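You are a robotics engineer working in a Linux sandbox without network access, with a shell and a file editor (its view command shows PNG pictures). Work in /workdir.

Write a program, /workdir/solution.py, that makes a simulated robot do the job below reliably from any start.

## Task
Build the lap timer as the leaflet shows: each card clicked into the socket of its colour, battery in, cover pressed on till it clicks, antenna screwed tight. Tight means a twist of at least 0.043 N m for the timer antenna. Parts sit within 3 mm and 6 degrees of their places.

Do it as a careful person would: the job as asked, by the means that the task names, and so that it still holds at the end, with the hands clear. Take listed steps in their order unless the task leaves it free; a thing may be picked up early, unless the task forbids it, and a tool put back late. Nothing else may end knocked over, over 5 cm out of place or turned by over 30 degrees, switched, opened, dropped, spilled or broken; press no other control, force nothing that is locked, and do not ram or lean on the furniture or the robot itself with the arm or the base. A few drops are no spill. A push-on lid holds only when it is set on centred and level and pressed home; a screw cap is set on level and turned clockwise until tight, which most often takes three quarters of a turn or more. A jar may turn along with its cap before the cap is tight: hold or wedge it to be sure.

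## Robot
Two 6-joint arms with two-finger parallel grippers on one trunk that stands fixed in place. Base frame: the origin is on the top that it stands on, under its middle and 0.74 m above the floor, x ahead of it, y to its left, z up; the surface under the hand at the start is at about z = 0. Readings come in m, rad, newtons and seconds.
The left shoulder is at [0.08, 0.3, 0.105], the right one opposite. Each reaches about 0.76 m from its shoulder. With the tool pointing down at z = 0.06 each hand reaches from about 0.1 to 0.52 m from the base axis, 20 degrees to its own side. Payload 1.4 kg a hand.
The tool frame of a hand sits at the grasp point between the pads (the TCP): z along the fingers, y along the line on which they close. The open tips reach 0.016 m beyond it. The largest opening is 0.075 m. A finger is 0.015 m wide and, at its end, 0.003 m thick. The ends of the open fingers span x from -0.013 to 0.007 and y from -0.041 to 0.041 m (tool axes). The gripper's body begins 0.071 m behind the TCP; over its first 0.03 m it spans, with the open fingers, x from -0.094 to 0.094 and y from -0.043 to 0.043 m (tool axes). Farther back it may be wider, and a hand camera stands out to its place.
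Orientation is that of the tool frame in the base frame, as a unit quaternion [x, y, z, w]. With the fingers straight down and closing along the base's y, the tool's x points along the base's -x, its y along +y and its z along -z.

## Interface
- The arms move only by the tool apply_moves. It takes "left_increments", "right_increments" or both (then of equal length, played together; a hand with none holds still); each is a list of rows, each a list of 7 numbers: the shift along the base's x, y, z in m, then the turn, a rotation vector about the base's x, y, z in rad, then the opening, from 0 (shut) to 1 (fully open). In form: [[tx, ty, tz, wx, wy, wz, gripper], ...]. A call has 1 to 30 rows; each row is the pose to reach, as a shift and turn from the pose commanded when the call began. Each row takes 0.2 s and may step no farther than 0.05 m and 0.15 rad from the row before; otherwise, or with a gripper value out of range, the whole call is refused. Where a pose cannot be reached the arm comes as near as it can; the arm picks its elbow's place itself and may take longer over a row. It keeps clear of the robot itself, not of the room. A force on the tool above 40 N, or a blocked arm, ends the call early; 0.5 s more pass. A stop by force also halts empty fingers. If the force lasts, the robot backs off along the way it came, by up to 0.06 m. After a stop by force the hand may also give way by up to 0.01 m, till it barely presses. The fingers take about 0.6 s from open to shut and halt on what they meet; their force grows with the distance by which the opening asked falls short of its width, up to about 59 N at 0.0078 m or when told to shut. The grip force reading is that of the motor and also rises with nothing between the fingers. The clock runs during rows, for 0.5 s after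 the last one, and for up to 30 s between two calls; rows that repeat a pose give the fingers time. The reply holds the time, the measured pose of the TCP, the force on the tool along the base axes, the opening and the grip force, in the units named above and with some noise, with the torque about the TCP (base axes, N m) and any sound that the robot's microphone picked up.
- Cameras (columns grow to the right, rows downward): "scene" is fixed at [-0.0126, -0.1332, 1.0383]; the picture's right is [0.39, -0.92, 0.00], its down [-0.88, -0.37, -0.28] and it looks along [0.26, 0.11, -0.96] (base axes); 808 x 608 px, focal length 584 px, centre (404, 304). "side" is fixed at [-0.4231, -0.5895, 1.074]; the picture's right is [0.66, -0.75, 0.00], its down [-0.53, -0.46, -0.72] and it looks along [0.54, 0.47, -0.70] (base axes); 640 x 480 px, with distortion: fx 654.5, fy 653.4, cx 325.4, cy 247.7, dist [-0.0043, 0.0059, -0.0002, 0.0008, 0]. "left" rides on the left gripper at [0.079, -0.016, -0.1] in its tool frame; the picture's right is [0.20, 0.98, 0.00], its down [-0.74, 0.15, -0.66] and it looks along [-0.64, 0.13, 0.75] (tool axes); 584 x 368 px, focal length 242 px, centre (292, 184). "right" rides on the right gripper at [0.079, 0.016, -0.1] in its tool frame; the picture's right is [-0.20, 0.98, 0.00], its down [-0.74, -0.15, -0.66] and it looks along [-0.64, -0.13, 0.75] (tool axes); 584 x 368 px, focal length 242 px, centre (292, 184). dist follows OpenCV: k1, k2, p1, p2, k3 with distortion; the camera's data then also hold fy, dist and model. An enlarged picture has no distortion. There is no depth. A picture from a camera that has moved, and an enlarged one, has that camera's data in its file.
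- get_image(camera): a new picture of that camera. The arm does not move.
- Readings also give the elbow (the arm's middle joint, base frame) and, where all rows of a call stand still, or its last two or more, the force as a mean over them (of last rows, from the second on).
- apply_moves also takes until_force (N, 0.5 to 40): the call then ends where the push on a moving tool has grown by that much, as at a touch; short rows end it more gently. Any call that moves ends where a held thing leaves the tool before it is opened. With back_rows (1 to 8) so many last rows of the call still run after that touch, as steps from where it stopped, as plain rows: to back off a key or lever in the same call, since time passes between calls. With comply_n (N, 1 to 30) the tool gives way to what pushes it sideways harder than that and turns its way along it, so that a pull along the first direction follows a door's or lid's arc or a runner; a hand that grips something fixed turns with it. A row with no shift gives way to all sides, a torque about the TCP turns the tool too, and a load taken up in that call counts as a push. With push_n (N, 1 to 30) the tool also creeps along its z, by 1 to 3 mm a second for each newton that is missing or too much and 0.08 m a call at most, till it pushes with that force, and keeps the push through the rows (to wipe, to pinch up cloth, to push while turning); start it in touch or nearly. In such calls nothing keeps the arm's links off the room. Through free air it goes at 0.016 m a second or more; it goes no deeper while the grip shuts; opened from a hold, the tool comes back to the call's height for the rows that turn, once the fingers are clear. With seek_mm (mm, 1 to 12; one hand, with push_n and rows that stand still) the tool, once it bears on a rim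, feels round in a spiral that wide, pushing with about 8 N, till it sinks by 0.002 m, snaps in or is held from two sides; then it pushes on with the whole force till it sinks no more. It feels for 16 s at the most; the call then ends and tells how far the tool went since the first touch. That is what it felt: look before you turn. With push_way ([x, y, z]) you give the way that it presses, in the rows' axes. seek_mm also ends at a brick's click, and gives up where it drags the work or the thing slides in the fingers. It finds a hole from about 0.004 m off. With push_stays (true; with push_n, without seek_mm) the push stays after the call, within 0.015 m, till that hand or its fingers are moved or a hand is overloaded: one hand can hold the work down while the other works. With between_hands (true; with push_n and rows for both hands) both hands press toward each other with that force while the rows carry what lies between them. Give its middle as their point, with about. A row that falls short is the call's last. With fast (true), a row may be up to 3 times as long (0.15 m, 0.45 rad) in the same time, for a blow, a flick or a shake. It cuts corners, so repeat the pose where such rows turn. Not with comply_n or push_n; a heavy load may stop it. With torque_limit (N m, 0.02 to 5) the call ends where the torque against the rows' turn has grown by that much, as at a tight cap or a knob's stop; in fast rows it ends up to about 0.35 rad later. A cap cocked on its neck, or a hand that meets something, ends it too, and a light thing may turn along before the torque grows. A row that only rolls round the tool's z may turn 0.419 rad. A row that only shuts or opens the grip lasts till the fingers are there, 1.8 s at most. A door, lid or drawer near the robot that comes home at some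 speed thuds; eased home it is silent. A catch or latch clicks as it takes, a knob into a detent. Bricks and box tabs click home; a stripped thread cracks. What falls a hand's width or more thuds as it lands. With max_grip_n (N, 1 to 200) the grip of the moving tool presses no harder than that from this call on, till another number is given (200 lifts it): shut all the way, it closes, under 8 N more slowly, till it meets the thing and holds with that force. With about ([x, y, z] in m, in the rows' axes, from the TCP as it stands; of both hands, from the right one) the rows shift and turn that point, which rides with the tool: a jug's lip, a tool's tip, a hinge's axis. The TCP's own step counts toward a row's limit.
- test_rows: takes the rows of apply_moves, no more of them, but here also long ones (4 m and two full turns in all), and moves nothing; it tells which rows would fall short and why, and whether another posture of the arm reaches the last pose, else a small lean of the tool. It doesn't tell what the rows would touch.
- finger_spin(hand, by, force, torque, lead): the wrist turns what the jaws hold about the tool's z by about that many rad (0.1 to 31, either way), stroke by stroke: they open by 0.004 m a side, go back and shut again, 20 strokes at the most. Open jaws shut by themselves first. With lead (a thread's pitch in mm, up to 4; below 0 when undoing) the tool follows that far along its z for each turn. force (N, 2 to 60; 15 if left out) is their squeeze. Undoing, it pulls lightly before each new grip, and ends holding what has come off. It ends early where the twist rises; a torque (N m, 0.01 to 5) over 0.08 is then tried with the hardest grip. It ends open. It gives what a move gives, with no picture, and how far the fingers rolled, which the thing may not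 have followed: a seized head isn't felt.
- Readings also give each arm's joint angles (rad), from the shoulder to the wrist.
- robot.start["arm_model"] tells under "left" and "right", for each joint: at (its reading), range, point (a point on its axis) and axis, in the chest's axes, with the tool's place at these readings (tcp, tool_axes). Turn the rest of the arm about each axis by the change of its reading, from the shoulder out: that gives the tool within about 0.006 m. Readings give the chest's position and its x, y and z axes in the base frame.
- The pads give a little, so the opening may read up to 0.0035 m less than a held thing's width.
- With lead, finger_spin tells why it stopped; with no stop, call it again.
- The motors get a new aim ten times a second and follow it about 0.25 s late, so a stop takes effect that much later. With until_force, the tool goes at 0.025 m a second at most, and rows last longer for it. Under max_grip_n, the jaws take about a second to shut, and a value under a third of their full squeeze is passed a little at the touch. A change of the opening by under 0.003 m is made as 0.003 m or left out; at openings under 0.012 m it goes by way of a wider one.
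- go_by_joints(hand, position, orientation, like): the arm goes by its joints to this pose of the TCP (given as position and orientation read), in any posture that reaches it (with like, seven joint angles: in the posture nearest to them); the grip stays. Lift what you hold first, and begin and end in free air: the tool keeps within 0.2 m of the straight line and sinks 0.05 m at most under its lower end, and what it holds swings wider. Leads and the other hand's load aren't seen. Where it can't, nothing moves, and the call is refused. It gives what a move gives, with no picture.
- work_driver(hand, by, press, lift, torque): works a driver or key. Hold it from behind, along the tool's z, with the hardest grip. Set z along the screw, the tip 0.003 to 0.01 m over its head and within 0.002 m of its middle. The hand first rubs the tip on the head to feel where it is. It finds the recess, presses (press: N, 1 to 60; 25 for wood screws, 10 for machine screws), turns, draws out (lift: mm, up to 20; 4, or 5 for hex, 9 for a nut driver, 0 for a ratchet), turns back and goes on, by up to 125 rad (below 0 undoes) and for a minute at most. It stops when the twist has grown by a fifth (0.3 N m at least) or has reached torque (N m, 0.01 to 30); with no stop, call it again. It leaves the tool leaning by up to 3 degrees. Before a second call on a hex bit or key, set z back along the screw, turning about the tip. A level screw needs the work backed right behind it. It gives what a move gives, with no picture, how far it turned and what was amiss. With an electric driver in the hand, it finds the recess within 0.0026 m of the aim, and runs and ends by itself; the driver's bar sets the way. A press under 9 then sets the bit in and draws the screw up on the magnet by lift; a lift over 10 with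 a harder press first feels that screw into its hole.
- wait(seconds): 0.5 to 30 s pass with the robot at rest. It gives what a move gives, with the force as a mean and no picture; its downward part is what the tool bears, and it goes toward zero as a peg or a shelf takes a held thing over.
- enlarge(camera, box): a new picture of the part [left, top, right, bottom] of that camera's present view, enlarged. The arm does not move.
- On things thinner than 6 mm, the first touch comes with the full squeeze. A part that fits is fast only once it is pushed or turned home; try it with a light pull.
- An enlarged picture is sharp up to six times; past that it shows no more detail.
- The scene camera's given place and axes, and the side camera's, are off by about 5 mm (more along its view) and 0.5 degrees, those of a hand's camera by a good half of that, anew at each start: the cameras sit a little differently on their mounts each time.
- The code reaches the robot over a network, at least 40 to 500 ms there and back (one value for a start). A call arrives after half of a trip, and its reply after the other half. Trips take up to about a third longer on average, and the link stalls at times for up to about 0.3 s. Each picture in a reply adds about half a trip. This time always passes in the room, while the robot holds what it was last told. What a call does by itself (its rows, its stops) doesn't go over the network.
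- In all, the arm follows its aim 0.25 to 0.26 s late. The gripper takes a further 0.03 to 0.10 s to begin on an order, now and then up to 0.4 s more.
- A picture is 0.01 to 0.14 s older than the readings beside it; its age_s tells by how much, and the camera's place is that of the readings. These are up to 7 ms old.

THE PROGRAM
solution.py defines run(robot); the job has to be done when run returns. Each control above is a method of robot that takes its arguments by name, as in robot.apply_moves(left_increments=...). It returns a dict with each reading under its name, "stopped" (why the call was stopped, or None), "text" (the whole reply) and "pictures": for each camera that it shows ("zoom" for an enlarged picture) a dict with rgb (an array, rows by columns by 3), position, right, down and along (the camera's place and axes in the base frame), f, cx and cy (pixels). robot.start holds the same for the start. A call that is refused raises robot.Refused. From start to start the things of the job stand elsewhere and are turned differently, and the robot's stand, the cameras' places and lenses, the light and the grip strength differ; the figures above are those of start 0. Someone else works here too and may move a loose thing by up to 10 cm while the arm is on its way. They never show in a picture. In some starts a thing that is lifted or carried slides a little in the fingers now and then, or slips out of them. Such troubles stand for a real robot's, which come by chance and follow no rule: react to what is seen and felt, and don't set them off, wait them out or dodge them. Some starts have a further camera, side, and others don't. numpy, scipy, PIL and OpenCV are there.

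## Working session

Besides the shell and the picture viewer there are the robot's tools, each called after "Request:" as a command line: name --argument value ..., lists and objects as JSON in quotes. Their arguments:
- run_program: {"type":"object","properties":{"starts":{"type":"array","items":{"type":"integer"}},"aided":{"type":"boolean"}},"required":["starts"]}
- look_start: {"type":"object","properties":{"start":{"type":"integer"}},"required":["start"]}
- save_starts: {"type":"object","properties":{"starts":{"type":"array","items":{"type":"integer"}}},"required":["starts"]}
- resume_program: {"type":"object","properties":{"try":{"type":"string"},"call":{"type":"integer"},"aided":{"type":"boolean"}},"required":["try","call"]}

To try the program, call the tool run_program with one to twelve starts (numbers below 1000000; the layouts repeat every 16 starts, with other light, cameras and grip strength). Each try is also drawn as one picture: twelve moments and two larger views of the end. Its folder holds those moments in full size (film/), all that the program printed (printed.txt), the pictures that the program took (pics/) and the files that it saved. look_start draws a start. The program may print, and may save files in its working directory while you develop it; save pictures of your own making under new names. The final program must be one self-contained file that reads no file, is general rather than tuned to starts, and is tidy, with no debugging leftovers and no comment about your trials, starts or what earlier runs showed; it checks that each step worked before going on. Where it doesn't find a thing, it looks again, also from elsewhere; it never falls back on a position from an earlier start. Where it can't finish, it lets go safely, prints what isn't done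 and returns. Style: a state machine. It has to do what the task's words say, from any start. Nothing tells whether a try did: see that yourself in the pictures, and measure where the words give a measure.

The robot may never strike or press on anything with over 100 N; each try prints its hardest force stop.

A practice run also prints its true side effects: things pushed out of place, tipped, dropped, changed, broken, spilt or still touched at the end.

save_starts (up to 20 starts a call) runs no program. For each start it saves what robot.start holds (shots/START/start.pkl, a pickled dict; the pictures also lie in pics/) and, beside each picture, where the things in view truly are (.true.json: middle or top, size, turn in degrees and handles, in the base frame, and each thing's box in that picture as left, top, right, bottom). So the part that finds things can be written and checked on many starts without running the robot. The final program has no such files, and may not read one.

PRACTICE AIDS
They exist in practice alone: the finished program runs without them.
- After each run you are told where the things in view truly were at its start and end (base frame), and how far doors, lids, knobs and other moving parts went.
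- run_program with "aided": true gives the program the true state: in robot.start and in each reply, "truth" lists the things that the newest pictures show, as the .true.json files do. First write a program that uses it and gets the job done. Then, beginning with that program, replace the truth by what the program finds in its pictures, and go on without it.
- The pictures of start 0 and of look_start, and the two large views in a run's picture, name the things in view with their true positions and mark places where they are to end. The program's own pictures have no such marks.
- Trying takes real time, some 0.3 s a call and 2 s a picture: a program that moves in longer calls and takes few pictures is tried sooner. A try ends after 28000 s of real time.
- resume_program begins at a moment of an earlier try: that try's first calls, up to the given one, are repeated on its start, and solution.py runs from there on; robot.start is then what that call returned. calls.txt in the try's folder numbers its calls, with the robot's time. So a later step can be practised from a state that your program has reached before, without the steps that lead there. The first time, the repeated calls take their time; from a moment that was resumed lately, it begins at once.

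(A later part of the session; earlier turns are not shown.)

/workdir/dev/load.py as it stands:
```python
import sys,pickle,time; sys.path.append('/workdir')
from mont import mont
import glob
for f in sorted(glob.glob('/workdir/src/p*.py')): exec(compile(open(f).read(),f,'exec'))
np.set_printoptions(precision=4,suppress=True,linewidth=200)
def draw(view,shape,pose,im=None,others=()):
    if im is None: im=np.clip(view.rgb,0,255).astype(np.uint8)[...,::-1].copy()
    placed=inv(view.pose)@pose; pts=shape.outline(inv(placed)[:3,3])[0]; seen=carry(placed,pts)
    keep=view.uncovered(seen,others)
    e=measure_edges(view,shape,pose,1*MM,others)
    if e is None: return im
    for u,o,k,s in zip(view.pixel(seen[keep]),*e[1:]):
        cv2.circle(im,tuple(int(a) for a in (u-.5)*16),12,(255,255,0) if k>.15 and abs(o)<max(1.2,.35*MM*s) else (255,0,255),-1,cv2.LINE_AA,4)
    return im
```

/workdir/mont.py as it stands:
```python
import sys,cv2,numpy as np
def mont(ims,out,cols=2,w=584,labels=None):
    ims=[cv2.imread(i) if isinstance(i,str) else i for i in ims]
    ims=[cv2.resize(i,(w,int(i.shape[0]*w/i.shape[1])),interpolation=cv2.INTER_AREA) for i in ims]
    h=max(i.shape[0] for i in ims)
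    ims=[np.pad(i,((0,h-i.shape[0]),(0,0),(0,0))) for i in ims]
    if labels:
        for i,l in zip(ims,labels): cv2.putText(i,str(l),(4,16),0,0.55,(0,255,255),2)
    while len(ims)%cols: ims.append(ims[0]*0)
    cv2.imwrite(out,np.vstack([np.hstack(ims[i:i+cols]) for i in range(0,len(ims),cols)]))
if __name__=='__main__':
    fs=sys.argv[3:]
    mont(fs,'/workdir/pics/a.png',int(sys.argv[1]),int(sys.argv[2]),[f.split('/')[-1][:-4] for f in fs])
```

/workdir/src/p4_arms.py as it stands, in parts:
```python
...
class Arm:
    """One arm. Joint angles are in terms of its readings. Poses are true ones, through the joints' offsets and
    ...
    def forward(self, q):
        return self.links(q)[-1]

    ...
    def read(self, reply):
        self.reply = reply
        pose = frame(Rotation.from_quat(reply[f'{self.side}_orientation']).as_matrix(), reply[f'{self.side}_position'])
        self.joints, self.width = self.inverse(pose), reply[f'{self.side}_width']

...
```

View /workdir/pics/a.png

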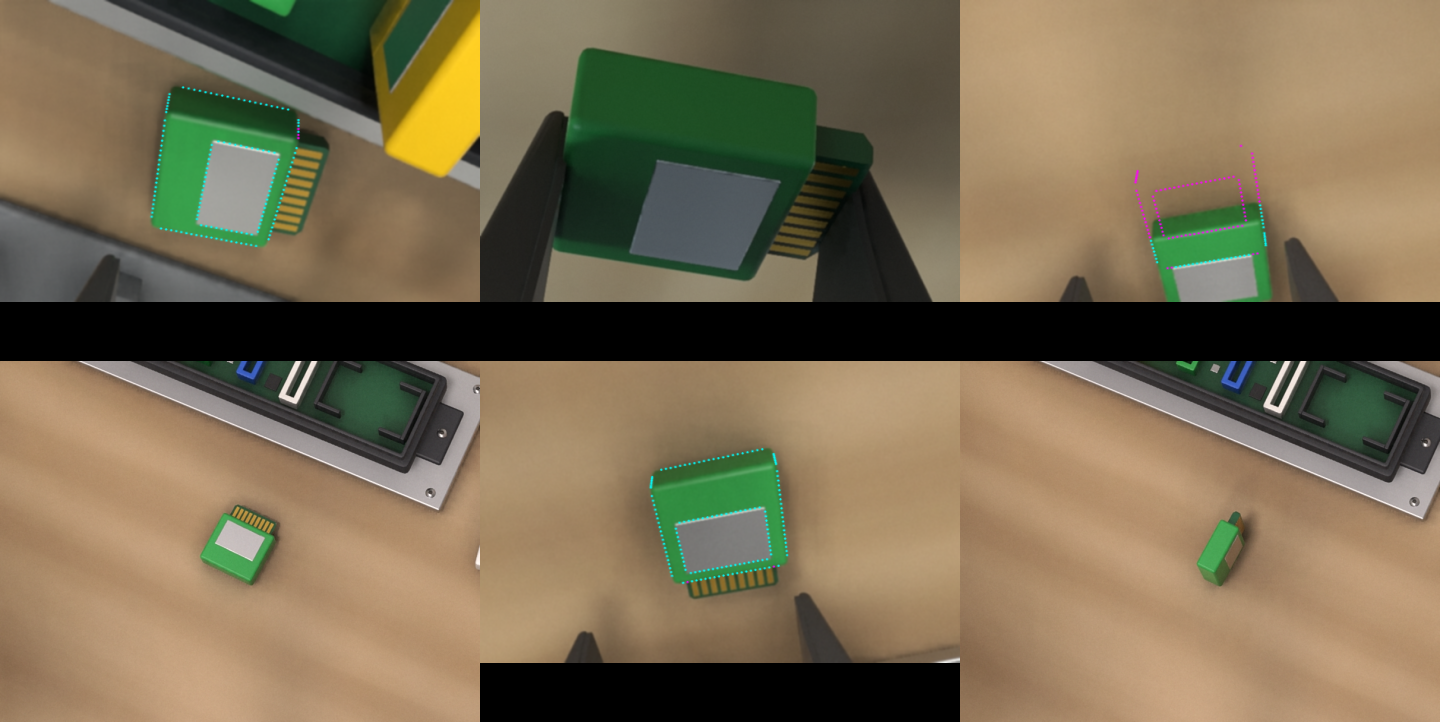

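```bash
cd /workdir; export OMP_NUM_THREADS=1; sed -n 183,196p runs/020_start0/calls.txt; grep -n "stops so far" runs/020_start0/log.txt | head -3; cat > dev/plays.py <<'EOF'
# usage: plays.py run t0 t1 : tool poses, aim and reached
exec(open('/workdir/dev/load.py').read())
run=glob.glob('/workdir/runs/*'+sys.argv[1])[-1]; t0,t1=map(float,sys.argv[2:4])
P=pickle.load(open(run+'/plays.pkl','rb')); A={}
for s in ('left','right'):
    a=Arm.__new__(Arm); a.sign=1 if s=='left' else -1; A[s]=a
np.set_printoptions(precision=1,suppress=True,linewidth=200)
for p in P:
    if t0<=p['clock']<=t1:
        a=A[p['side']]; T=lambda q:(p['correction']@a.forward(q+p['offsets']))
        print('%.1f'%p['clock'],p['side'],len(p['qs']),'at',T(p['start'])[:3,3]*1000,'aim',T(p['qs'][-1])[:3,3]*1000,'lead mrad',(p['qs'][-1]-p['start'])*1000,'open %.0f'%(p['opening']*1000), 'q', (p['start']*10).round(0)/10)
EOF
python3 dev/plays.py 020_start0 280 313; python3 dev/plays.py 020_start0 364 377;  python3 dev/plays.py 020_start12 809 827
```

```text
183 279.2 s apply_moves
184 280.0 s apply_moves
185 281.6 s apply_moves
186 284.1 s apply_moves
187 285.3 s apply_moves
188 286.8 s apply_moves
189 286.9 s enlarge
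190 287.3 s enlarge
191 290.8 s go_by_joints
192 293.8 s apply_moves
193 298.0 s apply_moves
194 298.0 s enlarge
195 301.4 s apply_moves
196 301.5 s enlarge
79:    note left 179.3 ['stops so far: 1, the hardest at 40 N', 'stopped in row 2 (left hand): the force on the tool passed its limit at 40 N (the readings are from after the stop); the commanded pose is now the measured one'] stopped in row 2 (left hand): the force on the tool passed its limit at 40 N (the readings are from after the stop); the commanded pose is now the measured one
81:    note left 180.8 ['stops so far: 1, the hardest at 40 N'] None
88:    note left 184.3 ['stops so far: 1, the hardest at 40 N'] None
280.0 left 5 at [290.  179.7  59. ] aim [287.5 179.3  45.9] lead mrad [  6.   17.2  35.2 -41.4   0.3   0.1] open 0 q [0.4 0.2 1.9 1.1 1.6 0.4]
281.6 left 10 at [290.1 178.8  54.5] aim [287.5 179.3  45.9] lead mrad [  3.1  13.   22.2 -21.6   1.5   1.3] open 0 q [0.4 0.2 1.9 1.1 1.6 0.4]
284.1 left 2 at [289.5 178.5  47.9] aim [289.5 178.5  47.9] lead mrad [0. 0. 0. 0. 0. 0.] open 19 q [0.4 0.2 1.9 1.1 1.6 0.4]
285.3 left 5 at [284.8 180.4  29.1] aim [288.5 178.4  73. ] lead mrad [  -0.7  -62.  -113.1  145.1   -0.8   -0.7] open 19 q [0.4 0.2 2.  1.  1.6 0.4]
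290.8 left 12 at [285.6 180.7  42.1] aim [191.5 445.1 229.1] lead mrad [-1195.8  -816.1   -28.    139.7    -0.9  -385.8] open 19 q [0.4 0.2 1.9 1.1 1.6 0.4]
293.8 right 18 at [307.1  62.4  86.2] aim [ 190.1 -443.9  227.3] lead mrad [-1399.1 -1047.8  -179.3  1457.8   988.1 -1353.3] open 46 q [ 0.6  0.4  2.1 -0.3  0.6  1.4]
298.0 left 10 at [188.4 444.2 222. ] aim [343.7 167.4  58.4] lead mrad [1203.4  816.6  -86.5 -247.6  122.7  596.9] open 48 q [-0.8 -0.6  1.9  1.2  1.6  0. ]
301.4 left 2 at [342.2 170.2  58.9] aim [341.4 166.4  42.7] lead mrad [ 17.   26.5  33.7 -50.3  13.2  20.4] open 48 q [0.4 0.2 1.8 0.9 1.7 0.6]
303.1 left 4 at [343.2 167.   46.2] aim [342.1 169.3  15.4] lead mrad [   1.2   45.7   71.8 -101.7   13.3   14.2] open 48 q [0.4 0.2 1.9 0.9 1.7 0.6]
304.5 left 1 at [345.4 168.6  22.4] aim [340.1 168.6  11.5] lead mrad [  0.5  19.3  22.1 -19.  -14.6 -10.4] open 48 q [0.4 0.3 1.9 0.8 1.7 0.6]
305.2 left 1 at [346.7 168.8  22.4] aim [336.9 167.    8.3] lead mrad [  6.7  26.5  26.1 -12.2 -19.4   7.8] open 48 q [0.4 0.3 1.9 0.8 1.7 0.6]
306.0 left 1 at [348.8 168.2  21.7] aim [334.6 168.7   8.3] lead mrad [  0.8  25.3  24.9   9.8 -29.2   1.6] open 48 q [0.4 0.3 1.9 0.8 1.7 0.6]
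306.8 left 1 at [348.7 169.5  21.3] aim [333.2 168.3   8.3] lead mrad [  6.2  24.5  24.3  13.7 -29.5   7.3] open 48 q [0.4 0.3 1.9 0.8 1.7 0.6]
307.7 left 1 at [347.3 169.6  21.2] aim [335.1 169.    8.3] lead mrad [  1.2  24.6  23.9   1.2 -31.7  -7.6] open 48 q [0.4 0.3 1.9 0.8 1.7 0.6]
308.5 left 1 at [347.4 169.9  21.1] aim [335.  168.2   8.3] lead mrad [  4.8  24.4  23.6   0.5 -31.6  -9. ] open 48 q [0.4 0.3 1.9 0.8 1.7 0.6]
309.3 left 1 at [347.4 169.5  21.1] aim [334.1 168.6   8.3] lead mrad [  0.7  26.7  20.6  10.4 -33.2  10.5] open 48 q [0.4 0.3 1.9 0.8 1.7 0.6]
310.0 left 1 at [347.  169.3  20.9] aim [335.4 168.3   8.3] lead mrad [  0.3  24.6  22.9   1.2 -31.5   8. ] open 48 q [0.4 0.3 1.9 0.8 1.7 0.6]
310.8 left 1 at [347.1 169.4  21. ] aim [335.7 168.2   8.3] lead mrad [  0.2  24.5  23.1   0.4 -31.5  10.4] open 48 q [0.4 0.3 1.9 0.8 1.7 0.6]
311.6 left 1 at [347.4 169.7  21. ] aim [334.8 169.4   8.3] lead mrad [  0.4  25.6  21.7   6.2 -32.6  -7.5] open 48 q [0.4 0.3 1.9 0.8 1.7 0.6]
312.3 left 4 at [347.2 169.5  20.9] aim [348.4 168.4  55.1] lead mrad [ -0.  -45.2 -86.4 120.8  -1.8  -1.8] open 48 q [0.4 0.3 1.9 0.8 1.7 0.6]
365.0 right 3 at [196.5  86.4  59.7] aim [189.8  94.8  36. ] lead mrad [ 17.3  49.5  15.4 -47.9 -14.3  20.4] open 44 q [1.1 0.7 1.2 1.3 1.6 1.1]
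367.1 right 3 at [192.4  87.2  39. ] aim [189.3  94.3   9.6] lead mrad [  9.9  37.5  56.  -98.6 -10.6  16.8] open 44 q [1.1 0.7 1.2 1.2 1.6 1.1]
368.4 right 1 at [192.3  94.9  17. ] aim [197.   93.9  18.4] lead mrad [ -7.6 -13.   13.7 -16.7   7.9 -10.3] open 44 q [1.1 0.7 1.3 1.1 1.6 1.1]
369.1 right 1 at [194.6  93.8  17. ] aim [195.5  98.   20.7] lead mrad [ -1.2  -2.  -11.2  -1.2  -7.3  10.7] open 44 q [1.1 0.7 1.3 1.1 1.6 1.1]
369.9 right 1 at [193.8  94.4  16.8] aim [197.2  97.5  20.3] lead mrad [ -5.   -1.  -13.   -0.5  -1.6   1.6] open 44 q [1.1 0.7 1.3 1.1 1.6 1.1]
370.7 right 1 at [194.4  93.8  17.1] aim [196.9  98.9  21.4] lead mrad [ -0.9   0.1 -18.5  -0.2  -0.5   7.1] open 44 q [1.1 0.7 1.3 1.1 1.6 1.1]
371.4 right 1 at [195.8  95.4  19.4] aim [195.   94.5  16.2] lead mrad [ -4.8  -0.4  15.9 -13.1 -14.    1.8] open 44 q [1.1 0.7 1.3 1.1 1.6 1.1]
372.2 right 7 at [195.8  94.9  16.8] aim [195.   94.5  16.2] lead mrad [-1.6  0.8  2.3  0.4 -6.9  3. ] open 0 q [1.1 0.7 1.3 1.1 1.6 1.1]
375.6 right 2 at [195.8  93.4  16.7] aim [195.   94.5  16.2] lead mrad [ 0.8  5.4 -6.2  3.4 -5.   5.3] open 26 q [1.1 0.7 1.3 1.1 1.6 1.1]
376.7 right 4 at [196.3  96.9  16.9] aim [196.1  97.4  52. ] lead mrad [ -0.3 -27.1 -95.5 115.4  -1.1   0.4] open 26 q [1.1 0.7 1.3 1.1 1.6 1.1]
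809.6 left 2 at [428.1 274.5 117.6] aim [429.9 273.5 106.9] lead mrad [ 39.9  47.2 -33.8  24.8  79.5  16.3] open 31 q [-0.   0.3  1.5  1.4  1.6  1.8]
814.5 left 4 at [428.8 273.9 108. ] aim [427.5 274.   79.5] lead mrad [   1.     1.9  110.1 -109.7    1.4    0.9] open 31 q [0.  0.4 1.4 1.4 1.6 1.8]
816.2 left 1 at [428.5 274.2  82.3] aim [427.6 274.1  79.2] lead mrad [ 0.5  0.9 10.9 -8.   0.7  0.9] open 31 q [0.  0.4 1.6 1.3 1.6 1.8]
817.2 left 1 at [427.8 273.8  79.1] aim [429.1 273.9  80. ] lead mrad [ -0.2  10.3 -18.   13.4   0.2  -0.1] open 31 q [0.  0.4 1.6 1.3 1.6 1.8]
818.2 left 1 at [427.3 274.8  79.4] aim [430.6 272.6  84. ] lead mrad [  5.7   2.6 -21.7   8.9  -0.2  -0.2] open 31 q [0.  0.4 1.6 1.3 1.6 1.8]
819.3 left 1 at [429.3 273.4  83.4] aim [427.3 275.1  78.6] lead mrad [ -4.8   0.2  18.5 -12.7  -0.3  -6.9] open 31 q [0.  0.4 1.5 1.3 1.6 1.8]
820.3 left 1 at [429.5 274.8  82.3] aim [426.  273.6  78.1] lead mrad [ 6.6  0.7 14.5 -1.1  6.4  6.7] open 31 q [0.  0.4 1.6 1.3 1.6 1.8]
821.3 left 1 at [426.6 273.6  78.6] aim [429.7 274.1  83.2] lead mrad [ -5.9   0.2 -16.9   5.   -8.8  -8.3] open 31 q [0.  0.4 1.6 1.3 1.6 1.8]
822.3 left 1 at [426.9 274.6  79.8] aim [432.4 272.4  84. ] lead mrad [  5.3  -0.3 -16.   -6.2  -1.3  -1.8] open 31 q [0.  0.4 1.6 1.3 1.6 1.8]
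823.3 left 1 at [430.7 273.   82.9] aim [427.1 275.   79.1] lead mrad [-5.6 -0.1 15.  -0.9 -0.6 -0.4] open 31 q [0.  0.4 1.5 1.3 1.6 1.8]
824.3 left 1 at [427.5 274.6  78.9] aim [429.3 272.5  83. ] lead mrad [  5.8   0.4 -17.   10.3   0.2   0.4] open 31 q [0.  0.4 1.6 1.3 1.6 1.8]
825.3 left 1 at [427.1 273.   79.5] aim [431.2 275.   83.9] lead mrad [ -6.2  -0.4 -16.8   1.   -0.6  -7. ] open 31 q [0.  0.4 1.6 1.3 1.6 1.8]
826.3 left 4 at [430.8 274.7  84.5] aim [431.6 274.6 119.1] lead mrad [  -0.1  -10.6 -122.8  121.3    0.5   -1. ] open 31 q [0.  0.4 1.5 1.3 1.6 1.8]
```

```bash
cd /workdir && wc -l src/*.py && cat build.sh && cat dev/debug.py && cat src/p1*.py src/p3*.py
```

```text
   93 src/p1_geometry.py
  287 src/p2_vision.py
  156 src/p3_things.py
  279 src/p4_arms.py
  272 src/p5_eyes.py
  161 src/p6_plans.py
  323 src/p7_job.py
 1571 total
#!/bin/sh
cd /workdir; cat src/p*.py > solution.py; [ "$1" = final ] || cat dev/debug.py >> solution.py; python3 -m py_compile solution.py && wc -l solution.py


# ---- development hooks (not part of the final program)
import pickle, time, os, sys
np.set_printoptions(precision=3, suppress=True, linewidth=200)
DBG = dict(n=0, log=open('log.txt', 'w'), robot=None, clock=0, keep=[])
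SKIP = ()
LIMIT = 3000
RESUME = None
STOP = None
def log(*a):
    print(*a, file=DBG['log'], flush=True)
def six(p): return (untwist(p) / np.repeat([MM, DEG], 3)).round(1)
_View = View.__init__
def _view_init(self, picture, gains, pose, screens=(), balls=np.zeros((0, 4))):
    _View(self, picture, gains, pose, screens, balls)
    DBG['n'] += 1; self.id = DBG['n']
    cv2.imwrite(f'v{self.id:03d}.png', picture['rgb'][..., ::-1])
    pickle.dump(dict(pic={k: v for k, v in picture.items() if k != 'rgb'}, gains=gains, pose=pose, balls=balls, hands=[(a.width, a.tool) for a in DBG['job'].arms], screens=[(p, m) for s, p, m in screens]), open(f'v{self.id:03d}.pkl', 'wb'))
    watchdog()
View.__init__ = _view_init
class Overtime(BaseException): pass
def watchdog():
    if time.time() - DBG['t0'] > LIMIT or DBG['clock'] > 3500: raise Overtime()
_fit = fit
def fit(views, shape, guess, doubt, reach=6, others=(), enough=.85):
    t = time.time(); r = _fit(views, shape, guess, doubt, reach, others, enough)
    names = {id(t.shape): t.name for t in DBG['job'].things}
    DBG['keep'].append(dict(views=[(v.id, v.pose, bool(v.screens)) for v in views], name=names.get(id(shape), 'other'), guess=guess, freedom=doubt, reach=reach, others=[(names[id(s)], p) for s, p in others], result=tuple(r)))
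    log(f'      fit#{len(DBG["keep"]) - 1}', [v.id for v in views], names.get(id(shape), 'other'), 'q %.2f n %d' % r[1:], 'moved', six(inv(guess) @ r.pose), 'at', (r.pose[:3, 3] * 1000).round(1), '%.1fs' % (time.time() - t))
    return r
_take = Arm.take
def _take2(self, reply, freely=True):
    DBG['clock'] = reply['clock']; watchdog()
    notes = [l for l in reply['text'].split('\n') if l and not l.startswith(('left_', 'right_', 'chest', 'clock', 'stops so far')) and 'joints allow' not in l]
    if notes or reply['stopped']: log('    note', self.side, reply['clock'], notes, reply['stopped'])
    return _take(self, reply, freely)
Arm.take = _take2
_play = Arm.play
def _play2(self, qs, **o):
    DBG.setdefault('plays', []).append(dict(side=self.side, clock=DBG['clock'], qs=np.array(qs), start=self.joints, other=self.other.joints, offsets=self.offsets, correction=self.correction, things=[(t.name, t.pose) for t in self.things], held=self.held and (self.held.name, self.in_hand), opening=self.opening))
    return _play(self, qs, **o)
Arm.play = _play2
_grip = Arm.grip
def _grip2(self, opening, **o):
    _grip(self, opening, **o); log('    grip', self.side, opening, '->', self.width, self.reply[self.side + '_grip_force'])
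Arm.grip = _grip2
_best = Planner.best_grip
def _best2(self, part):
    g = _best(self, part); log('    grip plan', g.arm.side, 'score %.1f' % g.score, 'direct', g.direct, 'open', round(g.opening, 3), 'tilt %.0f' % (np.arccos(min(1, -g.tool[2, 2])) / DEG), g.tool[:3, 3]); return g
Planner.best_grip = _best2
for _s in State:
    if hasattr(Job, _s.name.lower()):
        def _wrap(f, name):
            def g(self):
                log(f'{name} {self.part.name if self.part else ""} call={DBG["calls"]} t={DBG["clock"]:.0f} real={time.time() - DBG["t0"]:.0f}')
                if STOP and STOP(self, name): raise Overtime()
                dump(self, name)
                try: r = f(self)
                except Exception as e: log('  !!', repr(e)); raise
                if name == 'CALIBRATE': log('  offsets', [((a.offsets / DEG).round(1), six(a.stand)) for a in self.arms], 'timer', six(self.timer.pose))
                if name == 'SURVEY': log('  things', [(t.name, None if t.pose is None else (t.pose[:3, 3] * 1000).round().astype(int).tolist() + [round(heading(t.pose, Z) / DEG)]) for t in self.things])
                return r
            return g
        setattr(Job, _s.name.lower(), _wrap(getattr(Job, _s.name.lower()), _s.name))
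ARM = 'offsets stand correction mount in_hand held_width aim opening adrift heard joints width reply'.split()
def dump(job, name):
    d = dict(state=name, clock=DBG['clock'], part=job.part and job.part.name, seat=job.seat, rolled=job.rolled, failed=job.failed and job.failed.name,
             grip=job.grip and tuple(job.grip._replace(arm=job.grip.arm.side)),
             arms=[({k: getattr(a, k) for k in ARM}, a.held and a.held.name) for a in job.arms],
             cams=[(c.correction, c.anchored) for c in job.eyes.fixed], overview=job.eyes.overview and job.eyes.overview.id,
             things=[(t.name, t.pose, getattr(t, 'fitted', None), getattr(t, 'fallen', None)) for t in job.things])
    for a, _ in d['arms']: a['reply'] = {k: v for k, v in a['reply'].items() if k != 'pictures'}
    pickle.dump(d, open(f'state{DBG["calls"]:04d}{name}.pkl', 'wb'))
def restore(job, path):
    d = pickle.load(open(path, 'rb'))
    for name, pose, fitted, fallen in d['things'][len(job.things):]: job.things.append(make_rig() if 'rig' in name else make_leaflet())
    for t, (name, pose, fitted, fallen) in zip(job.things, d['things']):
        t.pose = pose
        if fitted is not None: t.fitted, t.fallen = fitted, fallen
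    by = {t.name: t for t in job.things}; by[None] = None
    for a, (fields, held) in zip(job.arms, d['arms']): vars(a).update(fields); a.held = by[held]
    for c, (c.correction, c.anchored) in zip(job.eyes.fixed, d['cams']): pass
    job.part, job.seat, job.rolled, job.failed = by[d['part']], d['seat'], d['rolled'], d['failed'] and State[d['failed']]
    if d['grip']: job.grip = Grip(*d['grip']); job.grip = job.grip._replace(arm=job.left if job.grip.arm == 'left' else job.right)
    f = f'{os.path.dirname(path)}/v{d["overview"]:03d}'
    if not os.path.exists(f + '.pkl'): job.eyes.overview = job.eyes.fixed[0].look(); return State[d['state']]
    v = pickle.load(open(f + '.pkl', 'rb'))
    job.eyes.overview = View(dict(v['pic'], rgb=cv2.imread(f + '.png')[..., ::-1]), v['gains'], v['pose'])
    return State[d['state']]
class Counting:
    def __init__(self, robot, start): self.r, self.start, self.Refused = robot, start, robot.Refused
    def __getattr__(self, name):
        def call(**k):
            r = getattr(self.r, name)(**k); DBG['calls'] += 1
            return r
        return call
def run(robot):
    DBG['t0'] = time.time(); DBG['calls'] = int(os.path.basename(RESUME)[5:9]) if RESUME else 0
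    start = pickle.load(open(os.path.dirname(RESUME) + '/first.pkl', 'rb')) if RESUME else dict(robot.start)
    pickle.dump(start, open('first.pkl', 'wb'))
    job = DBG['job'] = Job(Counting(robot, start))
    _choose = job.choose
    def choose():
        job.parts = [p for p in job.parts if not any(k in p.name for k in SKIP)]
        return _choose()
    job.choose = choose
    try: job.run(restore(job, RESUME) if RESUME else State.SURVEY)
    except Overtime: print('WATCHDOG')
    finally: pickle.dump(DBG['keep'], open('fits.pkl', 'wb')); pickle.dump(DBG.get('plays'), open('plays.pkl', 'wb')); log('end real', round(time.time() - DBG['t0']))
"""Builds the lap timer: five cards, battery, cover and antenna.

Things are found by matching their shapes to the pictures. The cards lie flat, so the right hand picks
each one up by its edges and gives it to the left hand, which fits every part. A part that the proper
hand cannot take where it lies is first laid down elsewhere. Job, at the end, is the state machine.

Poses are 4 x 4 matrices in metres; shapes are written in millimetres.
"""
import contextlib
import enum
import itertools
from collections import Counter, namedtuple

import cv2
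import numpy as np
from scipy.optimize import least_squares
from scipy.spatial import ConvexHull
from scipy.spatial.transform import Rotation

# ---------------------------------------------------------------------------------------- geometry

MM = 1e-3
DEG = np.pi / 180
X, Y, Z = range(3)


def frame(axes=np.eye(3), origin=(0, 0, 0)):
    pose = np.eye(4)
    pose[:3, :3], pose[:3, 3] = axes, origin
    return pose


def shift(x=0., y=0., z=0.):
    """A translation given in millimetres."""
    return frame(origin=(x * MM, y * MM, z * MM))


def turn(axis, angle):
    """A rotation about X, Y or Z, or a stack of them for an array of angles."""
    i, j = (axis + 1) % 3, (axis + 2) % 3
    pose = np.tile(np.eye(4), np.shape(angle) + (1, 1))
    pose[..., i, i] = pose[..., j, j] = np.cos(angle)
    pose[..., j, i], pose[..., i, j] = np.sin(angle), -np.sin(angle)
    return pose


def inv(pose):
    return frame(pose[:3, :3].T, -pose[:3, :3].T @ pose[:3, 3])


def carry(pose, points):
    return np.asarray(points) @ np.swapaxes(pose[..., :3, :3], -1, -2) + (
        pose[:3, 3] if pose.ndim == 2 else pose[:, None, :3, 3])


def twist(six):
    """The pose for a shift and a rotation vector."""
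    return frame(Rotation.from_rotvec(six[3:]).as_matrix(), six[:3])


def untwist(pose):
    return np.r_[pose[:3, 3], Rotation.from_matrix(pose[:3, :3]).as_rotvec()]


def apart(a, b):
    """Distance and angle between two poses."""
    six = untwist(inv(a) @ b)
    return np.linalg.norm(six[:3]), np.linalg.norm(six[3:])


def blend(a, b, share):
    return a @ twist(share * untwist(inv(a) @ b))


def levelled(pose, height):
    """The pose stood exactly on whichever of its axes is nearest to upright, at the given height."""
    up = pose[:3, np.abs(pose[Z, :3]).argmax()]
    up = up * np.sign(up[Z])
    axis = np.cross(up, (0, 0, 1))
    lean = Rotation.from_rotvec(axis / np.sinc(np.arccos(min(up[Z], 1)) / np.pi)).as_matrix()
    return frame(lean @ pose[:3, :3], (*pose[:2, 3], height))


def heading(pose, up):
    """The compass direction of a pose that has the given axis upright."""
    axis = pose[:3, Y if up == X else X]
    return np.arctan2(axis[Y], axis[X])


def ramp(value, low, high):
    return np.clip((value - low) / (high - low), 0, 1)


# ------------------------------------------------------------------------------------------ things

CARD_COLOURS = ('red', 'yellow', 'green', 'blue', 'white')
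SOCKET_TOP = 20.6
STUD_X = -109.5


def socket_x(colour):
    return -66.8 + 26 * CARD_COLOURS.index(colour)


def half_width(colour):
    return 18.5 if colour == 'white' else 15


def walls(x, y, z, thickness, paint, radius):
    """Four walls round the opening x by y."""
    long = (x[0] - thickness, x[1] + thickness)
    return [box(*spans, z, paint, radius) for spans in (
        (long, (y, y + thickness)), (long, (-y, -y - thickness)),
        ((x[0], long[0]), (-y, y)), ((x[1], long[1]), (-y, y)))]


def timer_shape():
    """The fixed base. Its x runs from the antenna's stud to the battery bay."""
    solids = [box((-130.4, 130.4), (-37.8, 37.8), (0, 4), 'grey', .3),
              box((-84.8, 103.1), (-22.1, 22.1), (4, 11), 'board', outlined=False),
              box((-121.8, -89.6), (-15.8, 15.8), (4, 7.3), 'black', .5),
              box((107.8, 121.8), (-15.8, 15.8), (4, 7.3), 'black', .5),
              lathe([(7.7, 7.8), (7.7, 17.4)], 'black', .5, STUD_X),
              lathe([(5, 17.9), (5, 21)], 'gold', x=STUD_X, outlined=False),
              lathe([(3, 21), (3, 26)], 'gold', x=STUD_X, outlined=False)]
    solids += walls((-84.8, 103.1), 22.1, (4, 16.5), 4.8, 'black', .8)
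    solids += walls((-84.8, 103.1), 22.1, (11, SOCKET_TOP), 1.7, 'black', .3)
    for colour in CARD_COLOURS:
        x, y = socket_x(colour), half_width(colour) + .1
        solids.append(box((x - 5.1, x + 5.1), (-y, y), (11, SOCKET_TOP), colour, .5))
    for end, inward in ((52.2, 1), (99.1, -1)):
        solids.append(box((end, end - 2 * inward), (-14.6, 14.6), (11, 19.7), 'black', .2))
        solids += [box((end, end + 12 * inward), (12.6 * s, 14.6 * s), (11, 19.7), 'black', .2) for s in (1, -1)]
    return Shape(solids)


def rig_shape():
    """The thrust rig of the next job: a yellow guard over a dark plate."""
    ring = [(66 * np.cos(a), 66 * np.sin(a)) for a in np.arange(17) * np.pi / 8]
    bars = [Solid([(x * k, y * k, z) for x, y in pair for k in (.94, 1.05) for z in (2, 8)], 'yellow', outlined=False)
            for pair in zip(ring, ring[1:])]
    return Shape(bars + [box((-72, 72), (-104, 104), (-100, -94), 'black', outlined=False)])


def yaws(step, span=360):
    return [turn(Z, angle * DEG) for angle in np.arange(0, span, step)]


class Thing:
    """Something on the bench. Blocks are boxes (x, y, z spans) that the hands must keep out of; it rests
    in one of the attitudes with its origin at the height."""

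    def __init__(self, name, shape, blocks, attitudes, height, cell):
        self.name, self.shape, self.attitudes = name, shape, attitudes
        self.blocks, self.height, self.cell = np.array(blocks, float) * MM, height * MM, cell * MM
        self.size = 2 * np.linalg.norm(shape.corners, axis=1).max()
        self.pose = None


class Part(Thing):
    """A thing to be fitted. Seats are its equally good final poses on the timer, which it first touches when
    it is engage mm short of them. The fingertips reach bite mm below its top; squeeze and push are in newtons.
    A part without a chamfer is tucked in corner first: it starts so many mm inside its place, leaning by so many
    degrees along and across. Tumbled are the attitudes that it may have after a fall."""

    def __init__(self, kind, *thing, seats, engage, bite, squeeze, push, tuck=None, tumbled=()):
        super().__init__(*thing)
        self.kind, self.seats, self.engage, self.bite = kind, seats, engage, bite
        self.squeeze, self.push, self.tuck, self.tumbled = squeeze, push, tuck, list(tumbled)
        self.fitted = self.fallen = False
        self.low, self.high = self.blocks[:, :, 0].min(0), self.blocks[:, :, 1].max(0)


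def make_card(colour):
    """The card's x points to its connector and its z out of a labelled face."""
    y, label = half_width(colour), 'black' if colour == 'white' else 'grey'
    shape = Shape([box((-13.5, 13.5), (-y, y), (-5.5, 5.5), colour, 1.3),
                   box((-3.5, 10.4), (4 - y, y - 4), (5.3, 5.7), label),
                   box((-3.5, 10.4), (4 - y, y - 4), (-5.3, -5.7), label),
                   box((13.5, 20.9), (3 - y, y - 3), (-2, 2), 'green' if colour != 'green' else 'gold', outlined=False)])
    blocks = [((-13.5, 13.5), (-y, y), (-5.5, 5.5)), ((13.5, 20.9), (3 - y, y - 3), (-2, 2))]
    raised = [turn(axis, angle * DEG) for axis, angles in ((X, (30, 60, 90, -30, -60)), (Y, (30, 60, 90, -30, -60, -90))) for angle in angles]
    return Part('card', f'{colour} card', shape, blocks, yaws(15), 5.5, 2, engage=7.4, bite=9.5, squeeze=30, push=20,
                seats=[shift(socket_x(colour), 0, SOCKET_TOP + 13.5) @ turn(Y, 90 * DEG)],
                tumbled=[shift(z=8) @ yaw @ lean for yaw in yaws(20) for lean in raised])


def make_battery():
    shape = Shape([box((-23, 23), (-12, 12), (-11, 11), 'purple', 2),
                   box((-7, 7), (-12.2, 12.2), (-11.2, 11.2), 'white', 0)])
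    return Part('battery', 'battery', shape, [((-23, 23), (-12, 12), (-11, 11))], yaws(15, 180), 11, 2.5,
                engage=8.7, bite=11, squeeze=35, push=12, tuck=(2.5, 6, 8),
                seats=[shift(75.65, 0, 22) @ yaw for yaw in yaws(180)])


def make_cover():
    vents = [box((x - 1.5, x + 1.5), (-16, 16), (18.3, 18.7), 'dark') for k in range(6) for x in (51.5 + 7 * k, -51.5 - 7 * k)]
    shape = Shape([box((-99, 99), (-27, 27), (-18.5, 18.5), 'orange', 1)] + vents)
    return Part('cover', 'cover', shape, [((-99, 99), (-27, 27), (-18.5, 18.5))], yaws(5, 180), 18.5, 4,
                engage=4.1, bite=22, squeeze=30, push=22, tuck=(-2, 1.2, 3.5),
                seats=[shift(9.1, 0, 35) @ yaw for yaw in yaws(180)])


def make_antenna():
    shape = Shape([lathe([(2.55, 19), (8.3, 25)], 'black'), lathe([(5.8, 24.5), (5.8, 38.5)], 'black', 2.5),
                   lathe([(2.55, -26), (2.55, 19)], 'black'),
                   lathe([(6.2, -40.5), (6.2, -28.5)], 'gold', .5), lathe([(6, -28), (3, -25)], 'gold')])
    return Part('antenna', 'antenna', shape, [((-8.3, 8.3), (-8.3, 8.3), (-41, 41))], [np.eye(4)], 45, 1.5,
                engage=6, bite=17, squeeze=25, push=3, seats=[shift(STUD_X, 0, 61) @ yaw for yaw in yaws(20)])


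def make_timer():
    blocks = [((-130.4, 130.4), (-37.8, 37.8), (-2, 4)), ((-122, 122), (-15.8, 15.8), (4, 7.3)),
              ((-89.6, 107.8), (-26.9, 26.9), (4, SOCKET_TOP)), ((STUD_X - 8.2, STUD_X + 8.2), (-8.2, 8.2), (4, 26))]
    return Thing('timer', timer_shape(), blocks, yaws(5, 180), 2, 5)


def make_holder():
    blocks = [((-112, 112), (-26, 26), (0, 4)), ((-100, 100), (-19, 19), (4, 13))]
    return Thing('holder', Shape([box((-112.3, 112.3), (-25.7, 25.7), (0, 4), 'grey', .5)]), blocks, yaws(5, 180), 0, 5)


def make_rig():
    blocks = [((-74, 74), (-106, 106), (-100, -70)), ((-70, 70), (-94, 94), (-70, 24))]
    return Thing('thrust rig', rig_shape(), blocks, [np.eye(4)], 100, 4)


def make_leaflet():
    """A sheet that leans back from its foot."""
    sheet = Solid([(x + k, y, z) for x, z in ((0, 0), (50, 110)) for y in (-210, 210) for k in (0, 2)], 'grey')
    blocks = [((.42 * z - 4, 200), (-218, 218), (z, z + 55)) for z in range(0, 275, 55)]
    return Thing('leaflet', Shape([sheet]), blocks, [turn(Z, a * DEG) for a in range(-12, 13, 3)], 0, 8)


def finger_solids(width):
    """Both fingers in the tool frame, for an opening in metres."""
    levels = [(14.7, -5.3, 7.5, 0, 3), (-10, -24.3, 8.3, 0, 6.4), (-40, -53, 9.2, 2.5, 17.5), (-68, -88, 11, 4, 30)]
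    solids = []
    for side in (1, -1):
        rings = [[(x, side * (width / 2 / MM + y), z) for x, y in ((back, inner), (front, inner), (front - 1, outer), (back / 2, outer))]
                 for z, back, front, inner, outer in levels]
        solids += [Solid(rings[k] + rings[k + 1], 'black', outlined=k < 2) for k in range(3)]
    return solids


def hand_shape(width):
    return Shape(finger_solids(width) + [box((-90, 8), (-55, 55), (-200, -68), 'black', outlined=False)])
```

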